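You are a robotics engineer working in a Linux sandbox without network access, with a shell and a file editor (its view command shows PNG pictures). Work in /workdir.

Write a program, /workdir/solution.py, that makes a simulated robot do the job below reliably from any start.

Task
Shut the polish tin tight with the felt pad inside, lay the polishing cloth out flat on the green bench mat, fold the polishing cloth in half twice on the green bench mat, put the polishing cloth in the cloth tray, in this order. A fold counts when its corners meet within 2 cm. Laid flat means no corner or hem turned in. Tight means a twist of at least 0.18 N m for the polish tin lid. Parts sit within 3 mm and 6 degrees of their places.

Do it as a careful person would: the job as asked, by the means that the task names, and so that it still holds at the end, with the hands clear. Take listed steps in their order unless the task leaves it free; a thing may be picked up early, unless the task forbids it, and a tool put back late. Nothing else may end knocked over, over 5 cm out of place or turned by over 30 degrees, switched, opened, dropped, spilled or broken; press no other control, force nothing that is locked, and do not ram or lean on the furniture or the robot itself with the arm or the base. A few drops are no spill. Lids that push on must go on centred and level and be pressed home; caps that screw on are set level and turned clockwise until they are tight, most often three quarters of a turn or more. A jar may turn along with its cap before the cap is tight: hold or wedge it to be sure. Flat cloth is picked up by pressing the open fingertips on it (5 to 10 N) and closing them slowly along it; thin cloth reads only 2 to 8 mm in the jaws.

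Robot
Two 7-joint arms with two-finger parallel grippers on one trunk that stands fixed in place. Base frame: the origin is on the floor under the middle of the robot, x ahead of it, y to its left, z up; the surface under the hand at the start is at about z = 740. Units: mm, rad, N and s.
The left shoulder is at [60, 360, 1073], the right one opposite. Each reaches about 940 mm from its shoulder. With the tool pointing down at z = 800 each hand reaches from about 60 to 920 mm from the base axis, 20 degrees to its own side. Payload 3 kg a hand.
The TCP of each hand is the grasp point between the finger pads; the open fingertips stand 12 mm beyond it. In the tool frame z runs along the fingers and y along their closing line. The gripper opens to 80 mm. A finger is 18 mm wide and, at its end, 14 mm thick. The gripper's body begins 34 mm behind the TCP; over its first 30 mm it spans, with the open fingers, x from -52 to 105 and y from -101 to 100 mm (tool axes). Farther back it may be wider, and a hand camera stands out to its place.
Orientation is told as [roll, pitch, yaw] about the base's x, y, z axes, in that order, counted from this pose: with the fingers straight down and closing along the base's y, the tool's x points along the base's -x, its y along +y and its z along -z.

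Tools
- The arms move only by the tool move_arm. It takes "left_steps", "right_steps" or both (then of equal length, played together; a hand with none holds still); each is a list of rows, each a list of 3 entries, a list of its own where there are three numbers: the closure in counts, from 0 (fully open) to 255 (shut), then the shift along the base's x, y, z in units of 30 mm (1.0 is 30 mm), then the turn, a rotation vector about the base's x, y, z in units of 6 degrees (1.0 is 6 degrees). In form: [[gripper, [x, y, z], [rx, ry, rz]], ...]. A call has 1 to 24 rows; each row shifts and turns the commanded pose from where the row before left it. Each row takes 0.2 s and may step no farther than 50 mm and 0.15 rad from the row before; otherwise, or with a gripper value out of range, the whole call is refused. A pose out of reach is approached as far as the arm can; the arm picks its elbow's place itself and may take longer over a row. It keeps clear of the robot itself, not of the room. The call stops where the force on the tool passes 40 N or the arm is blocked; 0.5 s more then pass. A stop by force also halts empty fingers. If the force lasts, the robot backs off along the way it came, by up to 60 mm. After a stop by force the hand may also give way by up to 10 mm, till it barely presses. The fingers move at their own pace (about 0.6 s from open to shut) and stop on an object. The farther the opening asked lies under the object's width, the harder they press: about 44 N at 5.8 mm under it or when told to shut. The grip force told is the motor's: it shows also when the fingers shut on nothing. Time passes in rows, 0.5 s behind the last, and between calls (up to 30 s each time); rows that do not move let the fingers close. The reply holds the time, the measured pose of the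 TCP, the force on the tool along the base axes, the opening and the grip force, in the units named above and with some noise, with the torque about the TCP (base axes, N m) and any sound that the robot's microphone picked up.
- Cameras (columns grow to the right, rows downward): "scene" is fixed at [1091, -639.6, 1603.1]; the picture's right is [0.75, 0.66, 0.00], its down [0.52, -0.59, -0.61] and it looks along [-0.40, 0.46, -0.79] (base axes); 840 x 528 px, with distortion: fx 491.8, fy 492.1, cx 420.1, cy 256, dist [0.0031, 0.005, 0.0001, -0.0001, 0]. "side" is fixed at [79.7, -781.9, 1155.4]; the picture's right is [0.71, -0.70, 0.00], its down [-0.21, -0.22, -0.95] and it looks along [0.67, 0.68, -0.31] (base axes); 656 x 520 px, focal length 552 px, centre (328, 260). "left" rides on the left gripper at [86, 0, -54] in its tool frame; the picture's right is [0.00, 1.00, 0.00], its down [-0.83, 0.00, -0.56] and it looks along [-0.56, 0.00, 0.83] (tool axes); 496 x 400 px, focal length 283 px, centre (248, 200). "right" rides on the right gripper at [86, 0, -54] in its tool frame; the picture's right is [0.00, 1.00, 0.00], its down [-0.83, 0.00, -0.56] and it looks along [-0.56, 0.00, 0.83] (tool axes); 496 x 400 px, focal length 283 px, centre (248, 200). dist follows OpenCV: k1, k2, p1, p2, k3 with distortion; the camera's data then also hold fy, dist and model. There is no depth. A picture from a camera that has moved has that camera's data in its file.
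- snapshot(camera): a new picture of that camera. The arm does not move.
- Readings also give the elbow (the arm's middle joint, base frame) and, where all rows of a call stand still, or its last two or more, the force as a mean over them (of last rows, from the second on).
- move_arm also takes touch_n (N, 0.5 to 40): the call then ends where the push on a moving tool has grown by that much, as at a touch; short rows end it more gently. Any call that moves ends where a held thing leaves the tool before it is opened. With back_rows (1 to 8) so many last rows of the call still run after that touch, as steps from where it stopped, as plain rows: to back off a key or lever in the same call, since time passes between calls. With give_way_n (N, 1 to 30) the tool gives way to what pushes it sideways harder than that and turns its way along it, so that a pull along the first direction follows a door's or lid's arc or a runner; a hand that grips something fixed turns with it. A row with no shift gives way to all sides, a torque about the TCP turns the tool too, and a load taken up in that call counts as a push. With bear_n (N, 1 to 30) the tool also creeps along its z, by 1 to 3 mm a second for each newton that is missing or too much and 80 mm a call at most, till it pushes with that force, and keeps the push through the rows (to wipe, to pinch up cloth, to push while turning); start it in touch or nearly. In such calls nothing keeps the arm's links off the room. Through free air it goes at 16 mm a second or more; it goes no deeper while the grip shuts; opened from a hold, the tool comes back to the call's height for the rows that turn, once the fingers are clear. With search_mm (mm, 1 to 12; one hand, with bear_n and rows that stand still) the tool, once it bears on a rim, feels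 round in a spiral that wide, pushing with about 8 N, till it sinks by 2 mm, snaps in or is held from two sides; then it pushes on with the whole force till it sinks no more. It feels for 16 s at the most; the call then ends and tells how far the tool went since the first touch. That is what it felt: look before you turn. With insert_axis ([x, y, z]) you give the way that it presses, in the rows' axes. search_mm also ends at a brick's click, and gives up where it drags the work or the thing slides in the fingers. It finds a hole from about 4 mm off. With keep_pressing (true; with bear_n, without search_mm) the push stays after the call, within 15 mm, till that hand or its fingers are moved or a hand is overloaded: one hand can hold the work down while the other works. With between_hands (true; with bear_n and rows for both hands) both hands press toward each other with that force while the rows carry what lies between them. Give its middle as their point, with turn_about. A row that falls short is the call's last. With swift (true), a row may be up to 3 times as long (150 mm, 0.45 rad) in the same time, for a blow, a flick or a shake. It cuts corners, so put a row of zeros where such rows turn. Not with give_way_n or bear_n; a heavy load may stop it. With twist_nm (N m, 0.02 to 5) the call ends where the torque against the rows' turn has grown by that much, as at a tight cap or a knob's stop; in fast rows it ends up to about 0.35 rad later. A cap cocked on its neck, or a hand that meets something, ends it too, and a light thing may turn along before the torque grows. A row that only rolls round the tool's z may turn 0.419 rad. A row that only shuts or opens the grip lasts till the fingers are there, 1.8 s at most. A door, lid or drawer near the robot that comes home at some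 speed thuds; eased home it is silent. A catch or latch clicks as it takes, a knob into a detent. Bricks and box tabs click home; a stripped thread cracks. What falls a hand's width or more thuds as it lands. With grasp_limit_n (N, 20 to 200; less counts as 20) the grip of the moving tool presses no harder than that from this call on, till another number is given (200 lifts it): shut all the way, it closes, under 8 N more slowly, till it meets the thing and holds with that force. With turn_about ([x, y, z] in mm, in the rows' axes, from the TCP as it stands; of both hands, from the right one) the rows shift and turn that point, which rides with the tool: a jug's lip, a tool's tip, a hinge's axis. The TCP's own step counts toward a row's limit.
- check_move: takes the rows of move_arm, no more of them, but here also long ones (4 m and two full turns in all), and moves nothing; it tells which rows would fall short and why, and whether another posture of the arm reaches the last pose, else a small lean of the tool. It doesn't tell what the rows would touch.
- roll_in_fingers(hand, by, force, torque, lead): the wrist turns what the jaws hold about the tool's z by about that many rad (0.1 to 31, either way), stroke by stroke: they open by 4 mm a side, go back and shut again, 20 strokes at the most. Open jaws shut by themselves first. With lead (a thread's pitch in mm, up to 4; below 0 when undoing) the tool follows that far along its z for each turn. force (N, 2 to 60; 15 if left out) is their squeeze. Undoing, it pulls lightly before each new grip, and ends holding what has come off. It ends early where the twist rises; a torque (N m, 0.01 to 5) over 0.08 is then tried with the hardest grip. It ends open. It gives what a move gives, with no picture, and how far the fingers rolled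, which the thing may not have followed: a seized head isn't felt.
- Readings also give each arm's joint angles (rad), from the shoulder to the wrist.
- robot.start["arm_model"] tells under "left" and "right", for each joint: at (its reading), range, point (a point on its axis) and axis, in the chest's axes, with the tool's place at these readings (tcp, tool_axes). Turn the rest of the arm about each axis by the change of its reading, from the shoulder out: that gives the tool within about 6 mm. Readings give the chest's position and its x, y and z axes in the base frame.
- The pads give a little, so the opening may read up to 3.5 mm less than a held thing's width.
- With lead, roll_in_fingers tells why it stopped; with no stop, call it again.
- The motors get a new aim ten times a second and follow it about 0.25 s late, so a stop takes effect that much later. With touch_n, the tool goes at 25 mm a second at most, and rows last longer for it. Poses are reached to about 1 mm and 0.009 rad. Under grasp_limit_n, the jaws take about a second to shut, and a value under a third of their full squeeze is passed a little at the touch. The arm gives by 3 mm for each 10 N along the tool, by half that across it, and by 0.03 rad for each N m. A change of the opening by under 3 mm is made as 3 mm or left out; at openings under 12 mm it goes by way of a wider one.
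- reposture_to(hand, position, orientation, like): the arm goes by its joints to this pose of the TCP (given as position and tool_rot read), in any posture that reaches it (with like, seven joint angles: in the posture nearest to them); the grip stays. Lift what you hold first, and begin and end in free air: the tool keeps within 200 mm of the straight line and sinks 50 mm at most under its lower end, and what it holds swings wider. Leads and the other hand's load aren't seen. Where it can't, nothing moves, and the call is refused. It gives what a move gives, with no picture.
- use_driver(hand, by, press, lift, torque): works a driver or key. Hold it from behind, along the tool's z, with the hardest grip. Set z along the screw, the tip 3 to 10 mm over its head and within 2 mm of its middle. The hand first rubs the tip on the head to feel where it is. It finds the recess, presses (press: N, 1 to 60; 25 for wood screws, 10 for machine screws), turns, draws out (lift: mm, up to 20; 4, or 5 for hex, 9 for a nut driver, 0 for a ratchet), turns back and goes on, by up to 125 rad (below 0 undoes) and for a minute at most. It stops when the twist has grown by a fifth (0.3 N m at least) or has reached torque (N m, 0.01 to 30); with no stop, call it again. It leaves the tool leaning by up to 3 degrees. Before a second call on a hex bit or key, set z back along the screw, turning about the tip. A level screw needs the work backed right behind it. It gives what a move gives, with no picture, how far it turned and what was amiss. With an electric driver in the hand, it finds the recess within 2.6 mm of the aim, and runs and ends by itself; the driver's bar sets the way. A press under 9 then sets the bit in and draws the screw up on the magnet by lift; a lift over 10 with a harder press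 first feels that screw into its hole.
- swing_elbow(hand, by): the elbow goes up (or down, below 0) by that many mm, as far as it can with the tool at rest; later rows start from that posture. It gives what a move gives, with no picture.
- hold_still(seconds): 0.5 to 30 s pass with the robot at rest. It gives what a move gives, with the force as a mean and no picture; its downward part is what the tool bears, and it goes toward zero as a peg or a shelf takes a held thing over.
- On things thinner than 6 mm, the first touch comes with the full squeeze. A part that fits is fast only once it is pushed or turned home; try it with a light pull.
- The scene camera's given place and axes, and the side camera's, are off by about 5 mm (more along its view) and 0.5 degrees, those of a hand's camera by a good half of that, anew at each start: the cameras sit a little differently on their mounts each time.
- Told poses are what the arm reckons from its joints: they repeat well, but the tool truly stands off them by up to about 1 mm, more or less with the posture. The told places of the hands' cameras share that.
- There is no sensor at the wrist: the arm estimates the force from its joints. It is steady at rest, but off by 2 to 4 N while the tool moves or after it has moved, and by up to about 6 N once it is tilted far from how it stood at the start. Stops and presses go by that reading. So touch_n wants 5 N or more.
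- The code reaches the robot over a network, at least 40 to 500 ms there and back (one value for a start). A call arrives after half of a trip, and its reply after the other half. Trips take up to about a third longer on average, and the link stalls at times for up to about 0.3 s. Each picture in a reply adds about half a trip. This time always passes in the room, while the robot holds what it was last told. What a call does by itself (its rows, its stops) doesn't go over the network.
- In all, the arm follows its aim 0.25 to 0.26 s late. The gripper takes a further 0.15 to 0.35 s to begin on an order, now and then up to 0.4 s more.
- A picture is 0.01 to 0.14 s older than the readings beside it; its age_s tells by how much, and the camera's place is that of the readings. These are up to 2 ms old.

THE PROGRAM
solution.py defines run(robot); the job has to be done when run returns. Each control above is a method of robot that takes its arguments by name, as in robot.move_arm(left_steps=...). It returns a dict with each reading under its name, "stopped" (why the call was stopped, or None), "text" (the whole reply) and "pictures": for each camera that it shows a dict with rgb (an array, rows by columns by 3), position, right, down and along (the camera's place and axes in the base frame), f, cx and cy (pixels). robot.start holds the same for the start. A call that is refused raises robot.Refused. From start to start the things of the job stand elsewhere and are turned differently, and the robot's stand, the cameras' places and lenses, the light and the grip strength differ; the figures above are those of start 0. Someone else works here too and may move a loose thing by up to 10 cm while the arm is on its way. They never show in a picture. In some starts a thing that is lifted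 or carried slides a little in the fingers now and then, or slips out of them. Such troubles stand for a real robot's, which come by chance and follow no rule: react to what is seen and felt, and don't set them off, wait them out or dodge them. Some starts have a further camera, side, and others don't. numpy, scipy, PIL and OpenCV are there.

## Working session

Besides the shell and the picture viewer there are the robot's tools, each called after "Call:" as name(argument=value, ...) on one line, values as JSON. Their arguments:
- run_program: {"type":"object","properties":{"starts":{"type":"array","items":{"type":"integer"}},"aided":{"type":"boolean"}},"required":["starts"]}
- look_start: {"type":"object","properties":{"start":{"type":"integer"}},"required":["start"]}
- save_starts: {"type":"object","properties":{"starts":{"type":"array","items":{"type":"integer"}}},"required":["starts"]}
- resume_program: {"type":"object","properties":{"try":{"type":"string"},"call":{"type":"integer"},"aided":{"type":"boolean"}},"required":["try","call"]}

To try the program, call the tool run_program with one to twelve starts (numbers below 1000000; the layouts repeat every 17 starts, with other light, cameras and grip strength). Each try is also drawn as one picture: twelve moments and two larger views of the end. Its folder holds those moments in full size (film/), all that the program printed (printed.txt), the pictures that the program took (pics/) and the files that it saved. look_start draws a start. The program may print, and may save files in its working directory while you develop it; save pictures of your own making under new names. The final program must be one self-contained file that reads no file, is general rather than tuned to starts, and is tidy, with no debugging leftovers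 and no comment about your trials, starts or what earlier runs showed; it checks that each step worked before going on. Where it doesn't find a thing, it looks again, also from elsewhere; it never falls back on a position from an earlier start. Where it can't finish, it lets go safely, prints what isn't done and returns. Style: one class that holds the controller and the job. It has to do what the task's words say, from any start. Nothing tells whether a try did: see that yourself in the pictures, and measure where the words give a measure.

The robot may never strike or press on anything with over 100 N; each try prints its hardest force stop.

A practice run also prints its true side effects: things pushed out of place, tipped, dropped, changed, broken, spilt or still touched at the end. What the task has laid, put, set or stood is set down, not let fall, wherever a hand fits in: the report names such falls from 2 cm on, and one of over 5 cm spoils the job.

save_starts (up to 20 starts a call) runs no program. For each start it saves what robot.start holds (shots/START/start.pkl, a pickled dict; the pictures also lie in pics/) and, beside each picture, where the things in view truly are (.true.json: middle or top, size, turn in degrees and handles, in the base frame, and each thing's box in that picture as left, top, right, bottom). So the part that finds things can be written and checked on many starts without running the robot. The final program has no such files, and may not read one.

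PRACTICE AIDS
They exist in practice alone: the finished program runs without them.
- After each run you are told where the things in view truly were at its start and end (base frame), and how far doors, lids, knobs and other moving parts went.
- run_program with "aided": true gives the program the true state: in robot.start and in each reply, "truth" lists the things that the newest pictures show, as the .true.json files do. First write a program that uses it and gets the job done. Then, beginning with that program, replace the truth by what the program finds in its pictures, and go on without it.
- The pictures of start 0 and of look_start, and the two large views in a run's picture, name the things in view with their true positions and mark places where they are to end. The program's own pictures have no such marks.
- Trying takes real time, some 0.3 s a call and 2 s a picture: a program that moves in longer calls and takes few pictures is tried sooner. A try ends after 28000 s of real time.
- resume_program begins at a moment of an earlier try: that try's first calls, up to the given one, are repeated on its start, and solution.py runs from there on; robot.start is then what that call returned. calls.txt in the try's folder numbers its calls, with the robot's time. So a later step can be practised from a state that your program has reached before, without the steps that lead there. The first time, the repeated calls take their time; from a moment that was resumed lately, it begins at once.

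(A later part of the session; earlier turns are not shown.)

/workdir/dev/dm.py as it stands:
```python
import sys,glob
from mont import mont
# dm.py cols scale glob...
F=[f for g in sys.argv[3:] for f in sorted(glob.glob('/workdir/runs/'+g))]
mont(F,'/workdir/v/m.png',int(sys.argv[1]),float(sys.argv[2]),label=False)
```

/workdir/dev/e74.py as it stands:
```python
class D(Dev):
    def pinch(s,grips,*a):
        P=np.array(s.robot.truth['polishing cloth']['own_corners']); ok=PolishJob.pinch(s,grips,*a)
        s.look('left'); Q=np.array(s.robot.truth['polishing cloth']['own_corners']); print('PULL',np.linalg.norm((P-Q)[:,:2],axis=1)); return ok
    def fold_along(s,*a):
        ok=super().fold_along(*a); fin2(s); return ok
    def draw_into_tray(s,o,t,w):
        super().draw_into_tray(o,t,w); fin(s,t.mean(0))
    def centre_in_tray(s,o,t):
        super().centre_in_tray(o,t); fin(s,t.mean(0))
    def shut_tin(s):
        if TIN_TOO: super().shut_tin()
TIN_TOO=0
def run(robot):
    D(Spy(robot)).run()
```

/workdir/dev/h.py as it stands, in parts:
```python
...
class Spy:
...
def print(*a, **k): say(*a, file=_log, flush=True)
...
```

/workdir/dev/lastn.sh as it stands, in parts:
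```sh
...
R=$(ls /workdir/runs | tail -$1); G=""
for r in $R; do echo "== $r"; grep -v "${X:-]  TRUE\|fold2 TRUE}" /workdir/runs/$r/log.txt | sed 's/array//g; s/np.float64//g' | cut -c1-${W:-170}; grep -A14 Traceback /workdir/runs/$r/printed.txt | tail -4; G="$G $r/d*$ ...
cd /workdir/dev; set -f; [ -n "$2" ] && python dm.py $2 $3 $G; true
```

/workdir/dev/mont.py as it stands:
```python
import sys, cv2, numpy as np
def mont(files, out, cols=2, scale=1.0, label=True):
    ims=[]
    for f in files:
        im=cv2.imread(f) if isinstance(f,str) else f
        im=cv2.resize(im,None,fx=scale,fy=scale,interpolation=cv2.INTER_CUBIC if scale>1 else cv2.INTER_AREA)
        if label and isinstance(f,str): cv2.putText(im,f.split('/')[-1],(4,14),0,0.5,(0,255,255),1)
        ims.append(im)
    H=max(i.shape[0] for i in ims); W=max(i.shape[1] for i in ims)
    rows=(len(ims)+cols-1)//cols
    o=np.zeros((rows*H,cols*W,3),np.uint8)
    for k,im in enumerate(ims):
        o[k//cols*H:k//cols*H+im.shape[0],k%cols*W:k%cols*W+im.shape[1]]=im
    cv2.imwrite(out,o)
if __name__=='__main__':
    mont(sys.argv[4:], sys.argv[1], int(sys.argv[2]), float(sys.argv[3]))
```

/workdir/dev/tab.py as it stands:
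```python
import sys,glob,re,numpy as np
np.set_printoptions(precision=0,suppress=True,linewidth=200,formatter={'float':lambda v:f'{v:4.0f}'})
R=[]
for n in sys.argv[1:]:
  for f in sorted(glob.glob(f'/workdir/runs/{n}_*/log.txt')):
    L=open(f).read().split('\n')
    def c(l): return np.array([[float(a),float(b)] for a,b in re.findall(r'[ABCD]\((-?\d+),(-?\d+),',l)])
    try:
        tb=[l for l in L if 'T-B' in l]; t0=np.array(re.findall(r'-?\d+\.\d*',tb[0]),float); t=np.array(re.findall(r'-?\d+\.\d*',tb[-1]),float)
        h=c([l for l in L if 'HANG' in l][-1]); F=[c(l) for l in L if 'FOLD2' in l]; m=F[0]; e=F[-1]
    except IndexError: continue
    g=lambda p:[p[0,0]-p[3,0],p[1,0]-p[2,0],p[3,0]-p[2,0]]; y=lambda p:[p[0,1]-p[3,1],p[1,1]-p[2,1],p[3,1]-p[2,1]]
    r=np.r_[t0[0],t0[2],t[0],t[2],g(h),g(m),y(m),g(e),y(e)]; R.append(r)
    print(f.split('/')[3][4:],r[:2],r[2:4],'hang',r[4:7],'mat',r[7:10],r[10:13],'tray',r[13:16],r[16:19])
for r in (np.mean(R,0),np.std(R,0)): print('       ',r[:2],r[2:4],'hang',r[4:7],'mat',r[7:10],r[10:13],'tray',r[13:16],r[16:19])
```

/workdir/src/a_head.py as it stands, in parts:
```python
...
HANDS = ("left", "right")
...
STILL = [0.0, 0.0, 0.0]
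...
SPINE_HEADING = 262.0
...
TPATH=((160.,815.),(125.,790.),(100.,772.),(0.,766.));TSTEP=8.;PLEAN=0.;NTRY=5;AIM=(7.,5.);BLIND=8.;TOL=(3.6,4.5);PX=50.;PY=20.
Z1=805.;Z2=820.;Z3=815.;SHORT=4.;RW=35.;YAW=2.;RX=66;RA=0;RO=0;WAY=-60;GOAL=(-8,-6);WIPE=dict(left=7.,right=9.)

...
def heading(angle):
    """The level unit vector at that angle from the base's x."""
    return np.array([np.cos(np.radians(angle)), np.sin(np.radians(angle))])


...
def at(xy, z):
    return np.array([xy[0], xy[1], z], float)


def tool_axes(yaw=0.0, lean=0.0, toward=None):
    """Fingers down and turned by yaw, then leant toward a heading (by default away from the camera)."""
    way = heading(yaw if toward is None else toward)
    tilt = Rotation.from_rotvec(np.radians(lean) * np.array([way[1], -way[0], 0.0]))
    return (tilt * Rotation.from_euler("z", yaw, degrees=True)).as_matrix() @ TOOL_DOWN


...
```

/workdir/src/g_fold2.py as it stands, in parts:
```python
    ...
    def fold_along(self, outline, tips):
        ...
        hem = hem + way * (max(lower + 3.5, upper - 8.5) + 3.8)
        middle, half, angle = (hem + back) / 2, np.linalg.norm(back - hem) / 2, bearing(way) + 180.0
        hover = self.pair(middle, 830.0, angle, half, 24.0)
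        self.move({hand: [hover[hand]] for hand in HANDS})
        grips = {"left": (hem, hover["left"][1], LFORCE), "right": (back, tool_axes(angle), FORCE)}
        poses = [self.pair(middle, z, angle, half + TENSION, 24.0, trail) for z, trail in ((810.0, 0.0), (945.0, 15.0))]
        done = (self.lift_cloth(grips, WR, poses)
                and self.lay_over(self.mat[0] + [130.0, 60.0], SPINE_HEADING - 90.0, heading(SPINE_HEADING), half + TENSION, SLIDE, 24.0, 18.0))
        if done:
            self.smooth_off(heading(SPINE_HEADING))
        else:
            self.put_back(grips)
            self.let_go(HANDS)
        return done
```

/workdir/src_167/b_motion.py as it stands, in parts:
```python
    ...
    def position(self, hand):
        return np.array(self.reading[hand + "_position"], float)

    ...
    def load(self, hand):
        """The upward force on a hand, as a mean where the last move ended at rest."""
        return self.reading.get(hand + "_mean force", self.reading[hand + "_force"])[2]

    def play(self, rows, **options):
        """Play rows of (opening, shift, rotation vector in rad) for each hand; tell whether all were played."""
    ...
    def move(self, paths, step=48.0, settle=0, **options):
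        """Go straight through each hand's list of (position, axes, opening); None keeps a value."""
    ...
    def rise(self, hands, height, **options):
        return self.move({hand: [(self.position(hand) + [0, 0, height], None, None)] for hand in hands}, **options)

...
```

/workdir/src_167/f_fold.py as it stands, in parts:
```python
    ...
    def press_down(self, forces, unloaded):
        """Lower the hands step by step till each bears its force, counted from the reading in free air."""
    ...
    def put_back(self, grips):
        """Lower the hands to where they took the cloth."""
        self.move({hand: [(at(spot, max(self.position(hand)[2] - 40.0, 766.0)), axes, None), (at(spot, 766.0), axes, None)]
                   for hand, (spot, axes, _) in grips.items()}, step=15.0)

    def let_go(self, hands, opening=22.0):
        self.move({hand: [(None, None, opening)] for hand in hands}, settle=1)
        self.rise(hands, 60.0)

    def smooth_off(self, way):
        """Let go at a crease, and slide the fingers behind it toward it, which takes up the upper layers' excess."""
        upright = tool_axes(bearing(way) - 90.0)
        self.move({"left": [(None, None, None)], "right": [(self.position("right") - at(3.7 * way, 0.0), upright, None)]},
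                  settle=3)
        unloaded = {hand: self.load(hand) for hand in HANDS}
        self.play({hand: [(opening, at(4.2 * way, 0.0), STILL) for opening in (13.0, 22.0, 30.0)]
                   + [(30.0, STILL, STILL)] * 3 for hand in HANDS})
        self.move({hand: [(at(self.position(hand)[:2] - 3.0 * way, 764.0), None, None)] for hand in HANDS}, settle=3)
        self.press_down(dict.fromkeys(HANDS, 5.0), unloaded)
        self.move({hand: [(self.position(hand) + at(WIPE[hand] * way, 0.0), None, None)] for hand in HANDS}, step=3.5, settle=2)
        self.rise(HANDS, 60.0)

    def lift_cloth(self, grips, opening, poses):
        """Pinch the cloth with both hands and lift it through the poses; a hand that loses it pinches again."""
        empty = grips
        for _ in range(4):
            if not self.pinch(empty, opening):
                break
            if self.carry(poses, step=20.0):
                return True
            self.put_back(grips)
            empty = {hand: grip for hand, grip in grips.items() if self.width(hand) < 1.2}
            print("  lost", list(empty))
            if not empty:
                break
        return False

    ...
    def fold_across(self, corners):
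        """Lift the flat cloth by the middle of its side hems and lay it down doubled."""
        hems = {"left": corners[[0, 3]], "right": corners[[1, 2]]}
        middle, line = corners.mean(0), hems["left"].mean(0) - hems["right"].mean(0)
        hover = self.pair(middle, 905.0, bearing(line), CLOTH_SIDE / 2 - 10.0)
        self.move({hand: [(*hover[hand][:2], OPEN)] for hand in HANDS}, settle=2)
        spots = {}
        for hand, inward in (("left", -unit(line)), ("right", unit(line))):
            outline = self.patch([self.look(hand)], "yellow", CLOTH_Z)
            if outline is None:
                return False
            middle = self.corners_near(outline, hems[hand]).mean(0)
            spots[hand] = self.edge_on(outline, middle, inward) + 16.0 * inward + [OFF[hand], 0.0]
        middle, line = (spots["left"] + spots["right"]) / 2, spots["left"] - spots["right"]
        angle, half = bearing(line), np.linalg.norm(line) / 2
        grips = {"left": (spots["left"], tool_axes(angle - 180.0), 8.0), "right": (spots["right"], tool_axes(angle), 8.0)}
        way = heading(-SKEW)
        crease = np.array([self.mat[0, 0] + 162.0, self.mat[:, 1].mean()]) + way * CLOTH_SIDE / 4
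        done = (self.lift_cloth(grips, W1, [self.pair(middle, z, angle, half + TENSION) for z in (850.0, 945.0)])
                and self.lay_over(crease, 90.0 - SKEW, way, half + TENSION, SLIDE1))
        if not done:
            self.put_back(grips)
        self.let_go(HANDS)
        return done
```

Call:
run_program(starts=[118,119,120,121,122,123,124,125,126,127,128,129], aided=true)

```text
start 118: the program ran to its end; ended at 360 s after 195 calls; force stops 0; side effects: none; picture: runs/168_start118/film.png
truly, at the start (base frame, mm): polish tin middle [697.0, 284.0, 760.0], turned -88.0 degrees; felt pad middle [760.0, 357.0, 746.0], turned -83.0 degrees; polish tin lid middle [804.0, 240.0, 746.0], turned -113.0 degrees; polishing cloth middle [765.0, -29.0, 759.0], its own corners [[660.0, 30.0, 745.0], [696.0, -147.0, 745.0], [853.0, -97.0, 745.0], [822.0, 87.0, 745.0]], 33% lying open; green bench mat top [765.0, -50.0, 744.0], turned -90.0 degrees; cloth tray top [765.0, -415.0, 744.0], turned -90.0 degrees; cloth tray middle [765.0, -415.0, 755.0], turned -90.0 degrees
truly, at the end (base frame, mm): polish tin middle [697.0, 284.0, 760.0], turned -88.0 degrees; felt pad middle [760.0, 357.0, 746.0], turned -83.0 degrees; polish tin lid middle [804.0, 240.0, 746.0], turned -113.0 degrees; polishing cloth middle [763.0, -413.0, 750.0], its own corners [[669.0, -350.0, 750.0], [693.0, -327.0, 745.0], [682.0, -334.0, 747.0], [680.0, -334.0, 748.0]], 26% lying open; green bench mat top [765.0, -50.0, 744.0], turned -90.0 degrees; cloth tray top [765.0, -415.0, 744.0], turned -90.0 degrees; cloth tray middle [765.0, -415.0, 755.0], turned -90.0 degrees

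start 119: the program ran to its end; ended at 341 s after 167 calls; force stops 0; side effects: none; picture: runs/168_start119/film.png
truly, at the start (base frame, mm): polish tin middle [674.0, 251.0, 760.0], turned -78.0 degrees; felt pad middle [795.0, 379.0, 746.0], turned -65.0 degrees; polish tin lid middle [816.0, 240.0, 746.0], turned -101.0 degrees; polishing cloth middle [765.0, -29.0, 759.0], its own corners [[660.0, 30.0, 745.0], [696.0, -147.0, 745.0], [853.0, -96.0, 745.0], [822.0, 88.0, 745.0]], 33% lying open; green bench mat top [765.0, -50.0, 744.0], turned -90.0 degrees; cloth tray top [765.0, -415.0, 744.0], turned -90.0 degrees; cloth tray middle [765.0, -415.0, 755.0], turned -90.0 degrees
truly, at the end (base frame, mm): polish tin middle [674.0, 251.0, 760.0], turned -78.0 degrees; felt pad middle [795.0, 379.0, 746.0], turned -65.0 degrees; polish tin lid middle [816.0, 240.0, 746.0], turned -101.0 degrees; polishing cloth middle [763.0, -413.0, 750.0], its own corners [[683.0, -333.0, 750.0], [677.0, -340.0, 745.0], [675.0, -331.0, 746.0], [686.0, -334.0, 748.0]], 27% lying open; green bench mat top [765.0, -50.0, 744.0], turned -90.0 degrees; cloth tray top [765.0, -415.0, 744.0], turned -90.0 degrees; cloth tray middle [765.0, -415.0, 755.0], turned -90.0 degrees

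start 120: the program ran to its end; ended at 297 s after 151 calls; force stops 2, the hardest at 40 N; side effects: none; picture: runs/168_start120/film.png
truly, at the start (base frame, mm): polish tin middle [687.0, 235.0, 760.0], turned -112.0 degrees; felt pad middle [807.0, 321.0, 746.0], turned -122.0 degrees; polish tin lid middle [805.0, 237.0, 746.0], turned -76.0 degrees; polishing cloth middle [765.0, -29.0, 759.0], its own corners [[660.0, 30.0, 745.0], [696.0, -147.0, 745.0], [853.0, -96.0, 745.0], [822.0, 88.0, 745.0]], 33% lying open; green bench mat top [765.0, -50.0, 744.0], turned -90.0 degrees; cloth tray top [765.0, -415.0, 744.0], turned -90.0 degrees; cloth tray middle [765.0, -415.0, 755.0], turned -90.0 degrees
truly, at the end (base frame, mm): polish tin middle [687.0, 235.0, 760.0], turned -112.0 degrees; felt pad middle [807.0, 321.0, 746.0], turned -122.0 degrees; polish tin lid middle [805.0, 237.0, 746.0], turned -76.0 degrees; polishing cloth middle [765.0, -419.0, 750.0], its own corners [[674.0, -331.0, 745.0], [716.0, -336.0, 745.0], [702.0, -330.0, 745.0], [689.0, -328.0, 745.0]], 28% lying open; green bench mat top [765.0, -50.0, 744.0], turned -90.0 degrees; cloth tray top [765.0, -415.0, 744.0], turned -90.0 degrees; cloth tray middle [765.0, -415.0, 755.0], turned -90.0 degrees

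start 121: the program ran to its end; ended at 659 s after 332 calls; force stops 13, the hardest at 40 N; side effects: none; picture: runs/168_start121/film.png
truly, at the start (base frame, mm): polish tin middle [633.0, 240.0, 760.0], turned -107.0 degrees; felt pad middle [719.0, 247.0, 746.0], turned -114.0 degrees; polish tin lid middle [827.0, 230.0, 746.0], turned -102.0 degrees; polishing cloth middle [765.0, -29.0, 759.0], its own corners [[660.0, 30.0, 745.0], [696.0, -147.0, 745.0], [853.0, -97.0, 745.0], [822.0, 87.0, 745.0]], 33% lying open; green bench mat top [765.0, -50.0, 744.0], turned -90.0 degrees; cloth tray top [765.0, -415.0, 744.0], turned -90.0 degrees; cloth tray middle [765.0, -415.0, 755.0], turned -90.0 degrees
truly, at the end (base frame, mm): polish tin middle [633.0, 240.0, 760.0], turned -107.0 degrees; felt pad middle [719.0, 247.0, 746.0], turned -114.0 degrees; polish tin lid middle [827.0, 230.0, 746.0], turned -102.0 degrees; polishing cloth middle [700.0, -59.0, 752.0], its own corners [[712.0, 72.0, 747.0], [625.0, -257.0, 745.0], [682.0, -186.0, 745.0], [679.0, 155.0, 745.0]], 44% lying open; green bench mat top [765.0, -50.0, 744.0], turned -90.0 degrees; cloth tray top [765.0, -415.0, 744.0], turned -90.0 degrees; cloth tray middle [765.0, -415.0, 755.0], turned -90.0 degrees

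start 122: the program ran to its end; ended at 286 s after 128 calls; force stops 0; side effects: none; picture: runs/168_start122/film.png
truly, at the start (base frame, mm): polish tin middle [674.0, 214.0, 760.0], turned -89.0 degrees; felt pad middle [747.0, 285.0, 746.0], turned -83.0 degrees; polish tin lid middle [827.0, 219.0, 746.0], turned -91.0 degrees; polishing cloth middle [765.0, -29.0, 759.0], its own corners [[660.0, 30.0, 745.0], [696.0, -147.0, 745.0], [853.0, -96.0, 745.0], [822.0, 88.0, 745.0]], 33% lying open; green bench mat top [765.0, -50.0, 744.0], turned -90.0 degrees; cloth tray top [765.0, -415.0, 744.0], turned -90.0 degrees
truly, at the end (base frame, mm): polish tin middle [674.0, 214.0, 760.0], turned -89.0 degrees; felt pad middle [747.0, 285.0, 746.0], turned -83.0 degrees; polish tin lid middle [827.0, 219.0, 746.0], turned -91.0 degrees; polishing cloth middle [763.0, -406.0, 750.0], its own corners [[692.0, -316.0, 751.0], [707.0, -316.0, 745.0], [694.0, -314.0, 745.0], [688.0, -314.0, 747.0]], 27% lying open; green bench mat top [765.0, -50.0, 744.0], turned -90.0 degrees; cloth tray top [765.0, -415.0, 744.0], turned -90.0 degrees; cloth tray middle [765.0, -415.0, 755.0], turned -90.0 degrees

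start 123: the program ran to its end; ended at 410 s after 181 calls; force stops 0; side effects: none; picture: runs/168_start123/film.png
truly, at the start (base frame, mm): polish tin middle [658.0, 248.0, 760.0], turned -102.0 degrees; felt pad middle [732.0, 351.0, 746.0], turned -63.0 degrees; polish tin lid middle [756.0, 230.0, 746.0], turned -118.0 degrees; polishing cloth middle [765.0, -29.0, 759.0], its own corners [[660.0, 30.0, 745.0], [696.0, -147.0, 745.0], [853.0, -97.0, 745.0], [822.0, 87.0, 745.0]], 33% lying open; green bench mat top [765.0, -50.0, 744.0], turned -90.0 degrees; cloth tray top [765.0, -415.0, 744.0], turned -90.0 degrees; cloth tray middle [765.0, -415.0, 755.0], turned -90.0 degrees
truly, at the end (base frame, mm): polish tin middle [658.0, 248.0, 760.0], turned -102.0 degrees; felt pad middle [732.0, 351.0, 746.0], turned -63.0 degrees; polish tin lid middle [756.0, 230.0, 746.0], turned -118.0 degrees; polishing cloth middle [767.0, -410.0, 752.0], its own corners [[736.0, -322.0, 751.0], [711.0, -311.0, 745.0], [709.0, -315.0, 746.0], [710.0, -316.0, 748.0]], 25% lying open; green bench mat top [765.0, -50.0, 744.0], turned -90.0 degrees; cloth tray top [765.0, -415.0, 744.0], turned -90.0 degrees; cloth tray middle [765.0, -415.0, 755.0], turned -90.0 degrees

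start 124: the program ran to its end; ended at 385 s after 193 calls; force stops 0; side effects: none; picture: runs/168_start124/film.png
truly, at the start (base frame, mm): polish tin middle [634.0, 258.0, 760.0], turned -80.0 degrees; felt pad middle [857.0, 350.0, 746.0], turned -60.0 degrees; polish tin lid middle [848.0, 232.0, 746.0], turned -92.0 degrees; polishing cloth middle [765.0, -29.0, 759.0], its own corners [[660.0, 30.0, 745.0], [696.0, -147.0, 745.0], [853.0, -96.0, 745.0], [822.0, 88.0, 745.0]], 33% lying open; green bench mat top [765.0, -50.0, 744.0], turned -90.0 degrees; cloth tray top [765.0, -415.0, 744.0], turned -90.0 degrees; cloth tray middle [765.0, -415.0, 755.0], turned -90.0 degrees
truly, at the end (base frame, mm): polish tin middle [634.0, 258.0, 760.0], turned -80.0 degrees; felt pad middle [857.0, 350.0, 746.0], turned -60.0 degrees; polish tin lid middle [848.0, 232.0, 746.0], turned -92.0 degrees; polishing cloth middle [770.0, -410.0, 749.0], its own corners [[701.0, -321.0, 750.0], [706.0, -314.0, 745.0], [714.0, -315.0, 747.0], [708.0, -314.0, 748.0]], 27% lying open; green bench mat top [765.0, -50.0, 744.0], turned -90.0 degrees; cloth tray top [765.0, -415.0, 744.0], turned -90.0 degrees; cloth tray middle [765.0, -415.0, 755.0], turned -90.0 degrees

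start 125: the program ran to its end; ended at 359 s after 196 calls; force stops 1, the hardest at 40 N; side effects: none; picture: runs/168_start125/film.png
truly, at the start (base frame, mm): polish tin middle [665.0, 236.0, 760.0], turned -109.0 degrees; felt pad middle [769.0, 316.0, 746.0], turned -82.0 degrees; polish tin lid middle [804.0, 225.0, 746.0], turned -89.0 degrees; polishing cloth middle [765.0, -29.0, 759.0], its own corners [[660.0, 30.0, 745.0], [696.0, -147.0, 745.0], [853.0, -96.0, 745.0], [822.0, 88.0, 745.0]], 33% lying open; green bench mat top [765.0, -50.0, 744.0], turned -90.0 degrees; cloth tray top [765.0, -415.0, 744.0], turned -90.0 degrees; cloth tray middle [765.0, -415.0, 755.0], turned -90.0 degrees
truly, at the end (base frame, mm): polish tin middle [665.0, 236.0, 760.0], turned -109.0 degrees; felt pad middle [769.0, 316.0, 746.0], turned -82.0 degrees; polish tin lid middle [804.0, 225.0, 746.0], turned -89.0 degrees; polishing cloth middle [768.0, -412.0, 749.0], its own corners [[677.0, -334.0, 750.0], [685.0, -335.0, 746.0], [694.0, -329.0, 746.0], [691.0, -329.0, 748.0]], 27% lying open; green bench mat top [765.0, -50.0, 744.0], turned -90.0 degrees; cloth tray top [765.0, -415.0, 744.0], turned -90.0 degrees; cloth tray middle [765.0, -415.0, 755.0], turned -90.0 degrees

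start 126: the program ran to its end; ended at 338 s after 161 calls; force stops 0; side effects: none; picture: runs/168_start126/film.png
truly, at the start (base frame, mm): polish tin middle [677.0, 254.0, 760.0], turned -60.0 degrees; felt pad middle [742.0, 377.0, 746.0], turned -62.0 degrees; polish tin lid middle [825.0, 229.0, 746.0], turned -93.0 degrees; polishing cloth middle [765.0, -29.0, 759.0], its own corners [[660.0, 30.0, 745.0], [696.0, -147.0, 745.0], [853.0, -96.0, 745.0], [822.0, 88.0, 745.0]], 33% lying open; green bench mat top [765.0, -50.0, 744.0], turned -90.0 degrees; cloth tray top [765.0, -415.0, 744.0], turned -90.0 degrees; cloth tray middle [765.0, -415.0, 755.0], turned -90.0 degrees
truly, at the end (base frame, mm): polish tin middle [677.0, 254.0, 760.0], turned -60.0 degrees; felt pad middle [742.0, 377.0, 746.0], turned -62.0 degrees; polish tin lid middle [825.0, 229.0, 746.0], turned -93.0 degrees; polishing cloth middle [763.0, -408.0, 750.0], its own corners [[707.0, -320.0, 750.0], [700.0, -316.0, 745.0], [687.0, -313.0, 746.0], [697.0, -315.0, 749.0]], 27% lying open; green bench mat top [765.0, -50.0, 744.0], turned -90.0 degrees; cloth tray top [765.0, -415.0, 744.0], turned -90.0 degrees; cloth tray middle [765.0, -415.0, 755.0], turned -90.0 degrees

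start 127: the program ran to its end; ended at 288 s after 150 calls; force stops 0; side effects: none; picture: runs/168_start127/film.png
truly, at the start (base frame, mm): polish tin middle [643.0, 227.0, 760.0], turned -96.0 degrees; felt pad middle [763.0, 354.0, 746.0], turned -60.0 degrees; polish tin lid middle [762.0, 237.0, 746.0], turned -73.0 degrees; polishing cloth middle [765.0, -29.0, 759.0], its own corners [[660.0, 30.0, 745.0], [696.0, -147.0, 745.0], [853.0, -97.0, 745.0], [822.0, 87.0, 745.0]], 33% lying open; green bench mat top [765.0, -50.0, 744.0], turned -90.0 degrees; cloth tray top [765.0, -415.0, 744.0], turned -90.0 degrees; cloth tray middle [765.0, -415.0, 755.0], turned -90.0 degrees
truly, at the end (base frame, mm): polish tin middle [643.0, 227.0, 760.0], turned -96.0 degrees; felt pad middle [763.0, 354.0, 746.0], turned -60.0 degrees; polish tin lid middle [762.0, 237.0, 746.0], turned -73.0 degrees; polishing cloth middle [757.0, -407.0, 750.0], its own corners [[685.0, -325.0, 750.0], [697.0, -320.0, 745.0], [690.0, -312.0, 746.0], [685.0, -314.0, 747.0]], 28% lying open; green bench mat top [765.0, -50.0, 744.0], turned -90.0 degrees; cloth tray top [765.0, -415.0, 744.0], turned -90.0 degrees; cloth tray middle [765.0, -415.0, 755.0], turned -90.0 degrees

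start 128: the program ran to its end; ended at 352 s after 195 calls; force stops 0; side effects: none; picture: runs/168_start128/film.png
truly, at the start (base frame, mm): polish tin middle [662.0, 237.0, 760.0], turned -115.0 degrees; felt pad middle [740.0, 241.0, 746.0], turned -95.0 degrees; polish tin lid middle [840.0, 257.0, 746.0], turned -87.0 degrees; polishing cloth middle [765.0, -29.0, 759.0], its own corners [[660.0, 30.0, 745.0], [696.0, -147.0, 745.0], [853.0, -96.0, 745.0], [822.0, 88.0, 745.0]], 33% lying open; green bench mat top [765.0, -50.0, 744.0], turned -90.0 degrees; cloth tray top [765.0, -415.0, 744.0], turned -90.0 degrees; cloth tray middle [765.0, -415.0, 755.0], turned -90.0 degrees
truly, at the end (base frame, mm): polish tin middle [662.0, 237.0, 760.0], turned -115.0 degrees; felt pad middle [740.0, 241.0, 746.0], turned -95.0 degrees; polish tin lid middle [840.0, 257.0, 746.0], turned -87.0 degrees; polishing cloth middle [764.0, -414.0, 749.0], its own corners [[676.0, -338.0, 750.0], [689.0, -329.0, 745.0], [688.0, -332.0, 746.0], [686.0, -331.0, 748.0]], 27% lying open; green bench mat top [765.0, -50.0, 744.0], turned -90.0 degrees; cloth tray top [765.0, -415.0, 744.0], turned -90.0 degrees; cloth tray middle [765.0, -415.0, 755.0], turned -90.0 degrees

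start 129: the program ran to its end; ended at 363 s after 161 calls; force stops 0; side effects: none; picture: runs/168_start129/film.png
truly, at the start (base frame, mm): polish tin middle [641.0, 261.0, 760.0], turned -126.0 degrees; felt pad middle [688.0, 371.0, 746.0], turned -117.0 degrees; polish tin lid middle [797.0, 219.0, 746.0], turned -83.0 degrees; polishing cloth middle [765.0, -29.0, 759.0], its own corners [[660.0, 30.0, 745.0], [696.0, -147.0, 745.0], [853.0, -96.0, 745.0], [822.0, 88.0, 745.0]], 33% lying open; green bench mat top [765.0, -50.0, 744.0], turned -90.0 degrees; cloth tray top [765.0, -415.0, 744.0], turned -90.0 degrees; cloth tray middle [765.0, -415.0, 755.0], turned -90.0 degrees
truly, at the end (base frame, mm): polish tin middle [641.0, 261.0, 760.0], turned -126.0 degrees; felt pad middle [688.0, 371.0, 746.0], turned -117.0 degrees; polish tin lid middle [797.0, 219.0, 746.0], turned -83.0 degrees; polishing cloth middle [765.0, -417.0, 749.0], its own corners [[685.0, -343.0, 751.0], [686.0, -334.0, 745.0], [681.0, -328.0, 747.0], [687.0, -339.0, 748.0]], 27% lying open; green bench mat top [765.0, -50.0, 744.0], turned -90.0 degrees; cloth tray top [765.0, -415.0, 744.0], turned -90.0 degrees; cloth tray middle [765.0, -415.0, 755.0], turned -90.0 degrees
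```

```bash
cd /workdir/dev; python tab.py 168; for r in /workdir/runs/168_*; do echo $(basename $r | cut -c10-) m$(grep -c ' match ' $r/log.txt) $(grep FOLD2 $r/log.txt | awk '{print $NF}') $(grep -E 'raked|margin|centre|Stopped' $r/log.txt | cut -c1-40 | awk '{print $1,$2,($1=="centre"?$3 $4 $5:"")}') $(grep -c stop= $r/log.txt)st; done; grep -l Traceback /workdir/runs/168_*/printed.txt; python dm.py 6 0.7 '168_*/d*_tray.png'
```

```text
start118 [  -4   -4] [  -1    1] hang [  -4   19    0] mat [  -6   14   -4] [   2   -2   -2] tray [  -9   10   -2] [ -17    9    0]
start119 [  -5   -7] [  -1   -1] hang [   1   18   13] mat [   1    9    7] [   6   -8   -3] tray [  -3    4   12] [   1   -9   -2]
start120 [  -5   -8] [   0    3] hang [  -8   25    8] mat [  -9   20  -10] [   0   -4    0] tray [ -14   14  -14] [  -5   -4    0]
start122 [  -8   -7] [   1    3] hang [  13   22   -2] mat [   6   19  -10] [   2    1   -2] tray [   4   13   -6] [  -1    0   -1]
start123 [  -5   -6] [   5   -2] hang [  29   17    7] mat [  27   13   -2] [   5   -1   -4] tray [  26    2    2] [  -2    4   -1]
start124 [  -5   -5] [  -1   -3] hang [   4   -4  -12] mat [  -3   -5  -12] [   0    0    2] tray [  -5   -9   -7] [  -8    0    0]
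start125 [  -3   -6] [  -1   -1] hang [ -11  -10   -2] mat [ -15   -9   -4] [  -4   -5    1] tray [ -13   -8   -3] [  -7   -7   -1]
start126 [  -4   -5] [   6    2] hang [  19   24   16] mat [  14   19    9] [   1    0   -3] tray [  11   13   10] [  -4   -1    0]
start127 [  -4   -7] [   0    5] hang [   1   12   -2] mat [   2   12   -7] [   0   -9   -5] tray [   2    8   -5] [ -11   -7   -3]
start128 [  -6   -8] [  -2   -4] hang [  -2   10  -10] mat [  -3    9  -11] [   1   -9   -2] tray [  -9    1   -2] [  -9    3    1]
start129 [  -5   -7] [  -2    4] hang [  11   13    4] mat [   7   15    5] [   4   -7   -5] tray [  -2    6    8] [  -4   -5  -10]
        [  -5   -6] [   1    1] hang [   5   13    2] mat [   2   11   -4] [   2   -4   -2] tray [  -1    5   -1] [  -6   -2   -2]
        [   1    1] [   3    3] hang [  12   11    8] mat [  11    9    7] [   3    4    2] tray [  11    8    8] [   5    5    3]
118 m5 24.7 31.0 33.6 margin -266.0 raked 2.6 margin 3.0 centre [-7. 2.4]12.689407348632812 margin 24.0 1st
119 m5 12.1 11.8 11.6 margin -265.0 raked 6.4 margin 0.0 centre [-5.4 -4.8]18.06047821044922 margin 26.0 1st
120 m3 39.1 43.9 42.3 margin -259.0 raked 9.0 margin -21.0 centre [-26.5 -3.6]35.31121444702148 margin 14.0 3st
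121 m7 Stopped: the 13st
122 m2 29.0 19.2 margin -265.0 raked 5.6 margin 15.0 0st
123 m5 27.2 28.3 margin -257.0 raked 2.9 margin 14.0 0st
124 m5 15.1 14.6 margin -262.0 raked 11.0 margin 10.0 0st
125 m5 19.4 18.5 18.2 margin -265.0 raked 5.8 margin 5.0 centre [ -3.1-15.2]8.664138793945312 margin 26.0 1st
126 m5 24.1 21.6 margin -264.0 raked 2.6 margin 15.0 0st
127 m3 19.0 14.5 margin -265.0 raked 2.5 margin 13.0 0st
128 m5 24.9 16.6 16.6 margin -262.0 raked 4.7 margin -4.0 centre [-14.2 -7.2]15.19088745117187 margin 24.0 0st
129 m3 15.9 16.4 16.0 margin -264.0 raked 11.8 margin 6.0 centre [-12.6 -13.9]8.426971435546875 margin 26.0 0st
```

View /workdir/v/m.png

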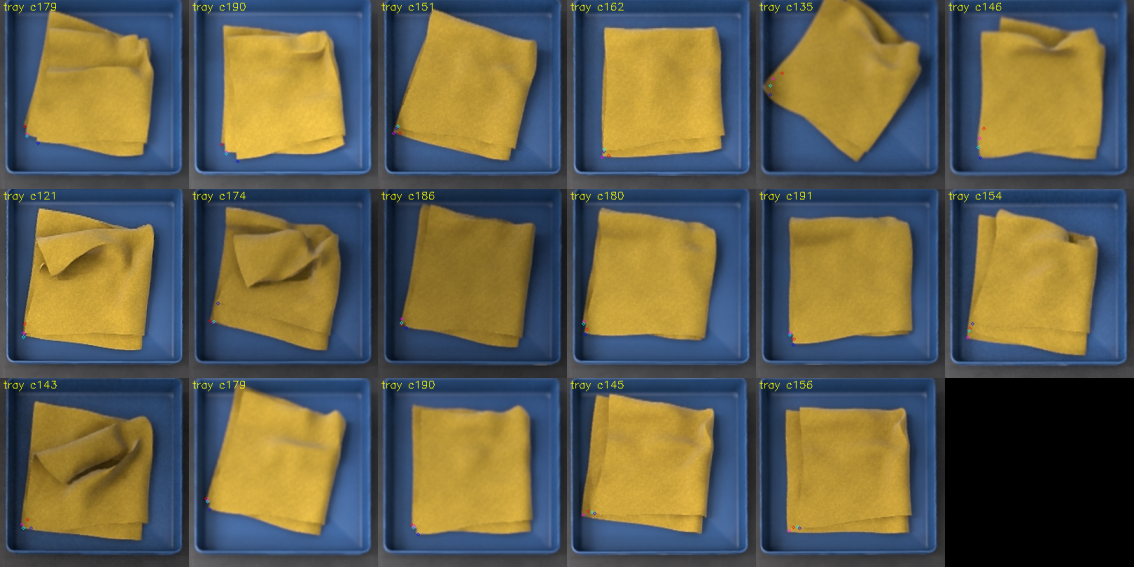

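```bash
cd /workdir/runs; for r in 168_*; do echo "$r" | cut -c10- | tr '\n' ' '; sed -n '/T-B/,$p' $r/log.txt | grep -E "T-B|  match|edges|PULL|pinched" | sed 's/np.float64//g; s/aside//; s/short//; s/ match//; s/left://; s/right://' | sed -E 's/([0-9])\.[0-9]*/\1/g' | tr -s ' ' | tr -d "'(){}" | tr '\n' '|' | cut -c1-460; echo; done; grep -h "stop=" 168_start121/log.txt | cut -c1-170 | head -5; grep -h -B1 "stop=" 168_start119/log.txt | cut -c1-200; cd ../dev; python dm.py 7 0.42 '168_start123/d*_folded.png' '168_start120/d*_folded.png' '168_start121/d*_folded.png'  '168_start126/d*_folded.png'
```

```text
118  T-B [-3 8] [-4 7 ]| 9 left: -5, right: -5| T-B [6 2] [6 0]| 0 left: 9, right: 8| T-B [-0 1] [-0 1 ]| 3 left: -1, right: -1| T-B [7 1] [ 6 -0 ]| 0 left: 10, right: 9| T-B [-0 1] [1 0]| 0 left: -1, right: -1| edges [-14 17 -15 20]| pinched [3, 1]|PULL [22 15 17 18]|

119  T-B [-5 6] [-6 7]| 8 left: -5, right: -5| T-B [6 2] [4 1]| 2 left: 11, right: 9| T-B [-2 0] [-1 -0]| 0 left: -1, right: -1| T-B [4 1] [ 5 -0]| 0 left: 9, right: 10| T-B [-0 1] [-1 0]| 0 left: -1, right: -1| edges [-13 17 -15 19]| pinched [2, 0]| pinched [7]|PULL [19 14 16 18]|

120  T-B [-5 6] [-8 6]| 8 left: -5, right: -5| T-B [5 0] [ 3 -0 ]| 0 left: 11, right: 6| T-B [0 0] [ 3 -0 ]| 0 left: 4, right: 6| edges [-13 21 -15 23]| pinched [3, 0]| pinched [9]|PULL [18 38 18 19]|

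121  T-B [28 19] [-8 22]| 19 left: -5, right: -5| T-B [37 5] [2 6]| 5 left: -10, right: 7| T-B [56 0] [2 5 ]| 0 left: -12, right: 8| T-B [76 6] [-1 14]| 10 left: -22, right: 4| T-B [107 0] [-0 16]| 11 left: -15, right: 6| T-B [123 -8] [ 2 15]| 0 left: -10, right: 9| T-B [128 -8] [ 1 20]| 0 left: -14, right: 8|

122  T-B [-7 8 ] [-6 7]| 9 left: -5, right: -5| T-B [1 2] [2 0]| 2 left: 5, right: 7| edges [-15 19 -17 19]| pinched [3, 8]|PULL [19 22 17 17 ]|

123  T-B [-5 8] [-6 6]| 9 left: -5, right: -5| T-B [6 3] [ 4 -0]| 2 left: 10, right: 10| T-B [-2 0] [-2 -1]| 0 left: -1, right: -1| T-B [5 2] [ 4 -1]| 0 left: 9, right: 10| T-B [5 2] [-2 0]| 2 left: 9, right: 3| edges [-13 19 -14 22]| pinched [4, 2]|PULL [17 28 20 18 ]|

124  T-B [-5 5] [-4 4]| 6 left: -5, right: -5| T-B [5 1] [ 6 -0 ]| 0 left: 9, right: 10| T-B [0 2] [-1 1]| 0 left: -1, right: -1| T-B [7 3] [6 0]| 0 left: 10, right: 9| T-B [-1 3] [-2 2]| 3 left: -1, right: -1| edges [-11 15 -14 19]| pinched [4, 6]|PULL [15 17 17 13]|

125  T-B [-3 7] [-5 7]| 8 left: -5, right: -5| T-B [7 2] [5 1]| 0 left: 11, right: 9| T-B [-0 1] [-1 2]| 3 left: -1, right: -1| T-B [7 1] [ 5 -0]| 0 left: 9, right: 9| T-B [-0 1] [-1 0]| 0 left: -1, right: -1| edges [-12 17 -13 19]| pinched [7, 2]|PULL [15 16 17 17]|

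126  T-B [-3 8] [-4 7]| 9 left: -5, right: -5| T-B [6 2] [7 1]| 0 left: 10, right: 8| T-B [-0 1] [0 2]| 3 left: -1, right: -1| T-B [6 0] [ 7 -0]| 0 left: 9, right: 10| T-B [6 0] [1 1]| 0 left: 9, right: 3| edges [-10 19 -12 23]| pinched [2, 8]|PULL [22 26 18 19]|

127  T-B [-4 7 ] [-6 7]| 9 left: -5, right: -5| T-B [ 5 -0] [5 0]| 0 left: 10, right: 8| T-B [ 0 -1 ] [5 0]| 0 left: 3, right: 8| edges [-12 20 -14 22]| pinched [3, 2]|PULL [16 21 14 20]|

128  T-B [-5 8] [-7 8 ]| 10 left: -5, right: -5| T-B [3 1] [ 3 -0 ]| 0 left: 9, right: 8| T-B [-1 1] [-3 1 ]| 0 left: -1, right: -1| T-B [6 3] [4 0]| 0 left: 10, right: 10| T-B [-1 2] [-3 1 ]| 0 left: -1, right: -1| edges [ -9 17 -12 20]| pinched [2, 2]|PULL [18 29 16 18 ]|

129  T-B [-4 7] [-7 6]| 8 left: -5, right: -5| T-B [5 1] [4 0]| 0 left: 9, right: 7| T-B [-1 1] [4 0]| 0 left: 2, right: 7| edges [-12 21 -14 23]| pinched [4, 4]|PULL [14 18 17 17]|

  [64] stop=stopped in row 8 (left hand): the force on the tool passed i ('l', [580.5, 129.0, 758.2], [-0.4, 1.4, 1.0], 0.0) ('r', [901.0, -185.7, 760.8], [-0.2, -0.3, 2.
  [171] stop=stopped in row 14 (right hand): the force on the tool passed ('l', [673.9, 121.9, 757.9], [0.9, 0.3, -0.2], 0.0) ('r', [799.9, -221.0, 758.9], [-1.8, 0.2, 1.
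  [178] stop=stopped in row 13 (right hand): the force on the tool passed ('l', [654.1, 130.0, 758.1], [0.6, 0.9, -1.6], 0.0) ('r', [820.5, -215.9, 758.8], [-1.5, 0.7, 3.
  [185] stop=stopped in row 19 (right hand): the force on the tool passed ('l', [593.7, 131.0, 756.2], [0.0, 2.1, -0.1], 0.0) ('r', [891.7, -202.8, 758.9], [-2.5, 0.5, 0.
  [192] stop=stopped in row 13 (left hand): the force on the tool passed  ('l', [830.1, 111.2, 758.8], [2.0, 0.9, -0.8], 0.0) ('r', [682.3, -219.0, 757.7], [-1.1, 0.0, 2.
     cover 0.611 seen-true [ 1.2 -2.4  2.5  0.1  0.2  0.   1.2 -1. ] {'r': array([ 851. ,  -88. ,   60.3, -112.7])}
  [22] stop=None ('r', [914.0, -194.9, 759.9], [-0.2, 6.1, 7.1], 0.0) right hand OOR: row 22 (row 22: the arm is stretched; short by 2.0 mm and 0.0 rad)
```

View /workdir/v/m.png

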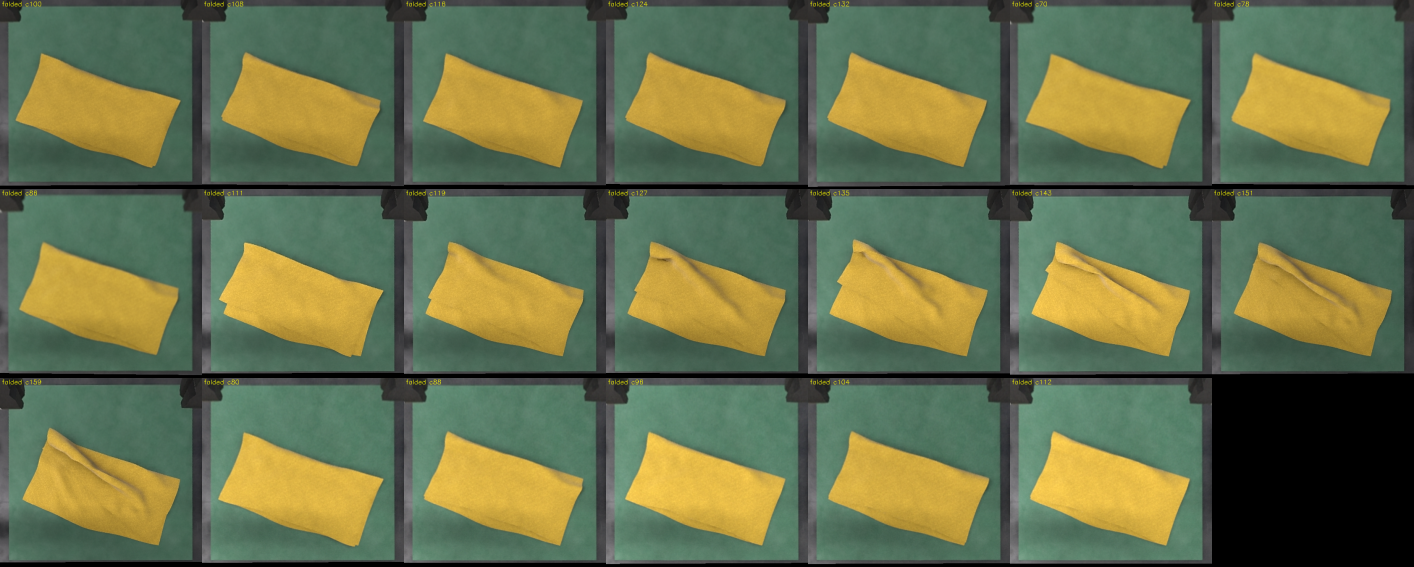

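```bash
cd /workdir/dev; sed -n '/^def dump/,+3p' h.py; python dm.py 6 0.7 '168_*/d*_fold2.png' '167_*/d*_b0*.png'
```

```text
def dump(j, im, name):
    im = im.transpose(1,0,2)[::-1,::-1].copy(); cv2.putText(im, f'{name} c{j.robot.n}', (4,14), 0, 0.5, (0,255,255), 1)
    cv2.imwrite(f'd{j.robot.n:03d}_{name}.png', im)
class Dev(PolishJob):
```

View /workdir/v/m.png

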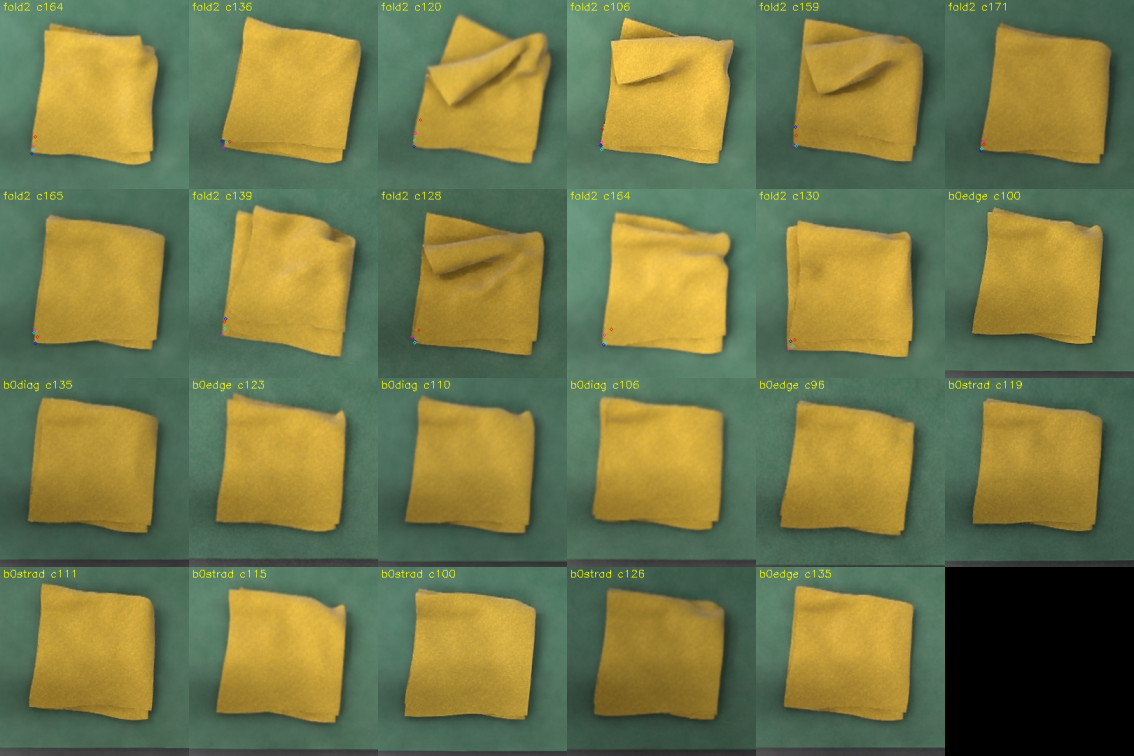

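```bash
cd /workdir; cp src_167/g_fold2.py src/g_fold2.py; python - <<'E'
p='/workdir/src/f_fold.py'; s=open(p).read()
old=s[s.index("    def smooth_off"):s.index("    def lift_cloth")]
new='''    def smooth_off(self, way, wipes):
        """Let go at a crease, and slide the fingers behind it toward it, which takes up the upper layers' excess."""
        unloaded = {hand: self.load(hand) for hand in HANDS}
        self.play({hand: [(opening, at(4.2 * way, 0.0), STILL) for opening in (13.0, 22.0, 30.0)]
                   + [(30.0, STILL, STILL)] * 3 for hand in HANDS})
        self.move({hand: [(at(self.position(hand)[:2] - 3.0 * way, 764.0), None, None)] for hand in HANDS}, settle=3)
        self.press_down(dict.fromkeys(HANDS, 5.0), unloaded)
        self.move({hand: [(self.position(hand) + at(wipes[hand] * way, 0.0), None, None)] for hand in HANDS},
                  step=3.5, settle=2)
        self.rise(HANDS, 60.0)

'''
s=s.replace(old,new)
s=s.replace('''        if not done:
            self.put_back(grips)
        self.let_go(HANDS)
        return done
''','''        if done:
            self.move({hand: [(None, None, None)] for hand in HANDS}, settle=2)
            self.smooth_off(way, WIPE1)
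        else:
            self.put_back(grips)
            self.let_go(HANDS)
        return done
''')
open(p,'w').write(s)
p='/workdir/src/g_fold2.py'; s=open(p).read()
s=s.replace('''            self.smooth_off(heading(SPINE_HEADING))
''','''            upright = (self.position("right") - at(3.7 * heading(SPINE_HEADING), 0.0), tool_axes(SPINE_HEADING - 90.0), None)
            self.move({"left": [(None, None, None)], "right": [upright]}, settle=3)
            self.smooth_off(heading(SPINE_HEADING), WIPE)
''')
open(p,'w').write(s)
p='/workdir/src/a_head.py'; s=open(p).read()
s=s.replace("WIPE=dict(left=7.,right=9.)","WIPE=dict(left=8.5,right=10.);WIPE1=dict(left=5.,right=5.)"); open(p,'w').write(s)
E
grep -n -A9 "HANG" runs/168_start121/log.txt | head -14 | cut -c1-200;  grep -B14 "HANG" runs/168_start121/log.txt | head -14 | cut -c1-160; cd dev; cat >> e74.py <<'E'
def run(robot):
    j=D(Spy(robot)); h=int(j.position('right')[0]*10+j.position('left')[1]*10)%2; WIPE1.update(left=4.+3*h,right=4.+3*h); print('WIPE1',WIPE1['left']); j.run()
E
./var.sh e74.py 103 'TIN_TOO=0'
```

```text
44:  [105] HANG A(-30,-13,z55) B(307,11,z35) C(331,9,z37) D(-9,-1,z22)
45-  [111 t=229.2] folded TRUE (727,149,1) (590,-164,1) (591,-188,1) (694,139,1) open 0.55 top 761.0
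46-     tips [ 693.  137.  592. -188.  747. -242.  861.   87.]
47-     T-B [28.3 19.7] [-8.4 22.5]
48-  rect [189.2 363.1] 1.07
49-  match aside 19.749999999999996 short {'left': np.float64(-5.221534043843633), 'right': -5.0}
50-  [119 t=243.1] folded TRUE (731,132,2) (596,-182,3) (592,-188,1) (694,138,1) open 0.55 top 776.0
51-     tips [ 693.  137.  592. -187.  747. -238.  862.   81.]
52-     T-B [37.   5.7] [2.  6.9]
53-  rect [189.9 348.6] 1.04
     cover 0.967 seen-true [ 0.4 -0.2  0.4 -0.8 -1.3  0.2 -1.4  0.8] {'l': array([594.,   9., -11.,   0.])}
  [82 t=165.7] spread TRUE (569,139,1) (574,-203,1) (911,-202,1) (907,131,1) open 1.0 top 758.0
     cover 0.970 seen-true [ 1.4  0.8  1.5 -0.9  1.8  1.4 -0.4 -0.2] {'l': array([808., 110.,   0.,  13.]), 'r': array([ 899. , -189. ,   -1.2,   -8.4])}
  [87 t=175.8] spread TRUE (568,138,1) (574,-203,1) (910,-205,1) (908,131,1) open 1.0 top 756.0
     cover 0.974 seen-true [ 0.3 -0.3  0.4 -0.8 -0.4 -0.8 -0.2 -1.3] {}
  lack [5.4 7.6] [760.7 761.1]
  lack [5.  4.6] [758.1 758. ]
  lack [ 1.2 -0.1] [757.8 757.8]
  pinched [0.2, 2.5]
  lack [7.1] [761.3]
  lack [6.2] [758.]
  lack [0.2] [757.8]
  pinched [2.8]
PULL [38.3 17.5 21.  20.4]
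```

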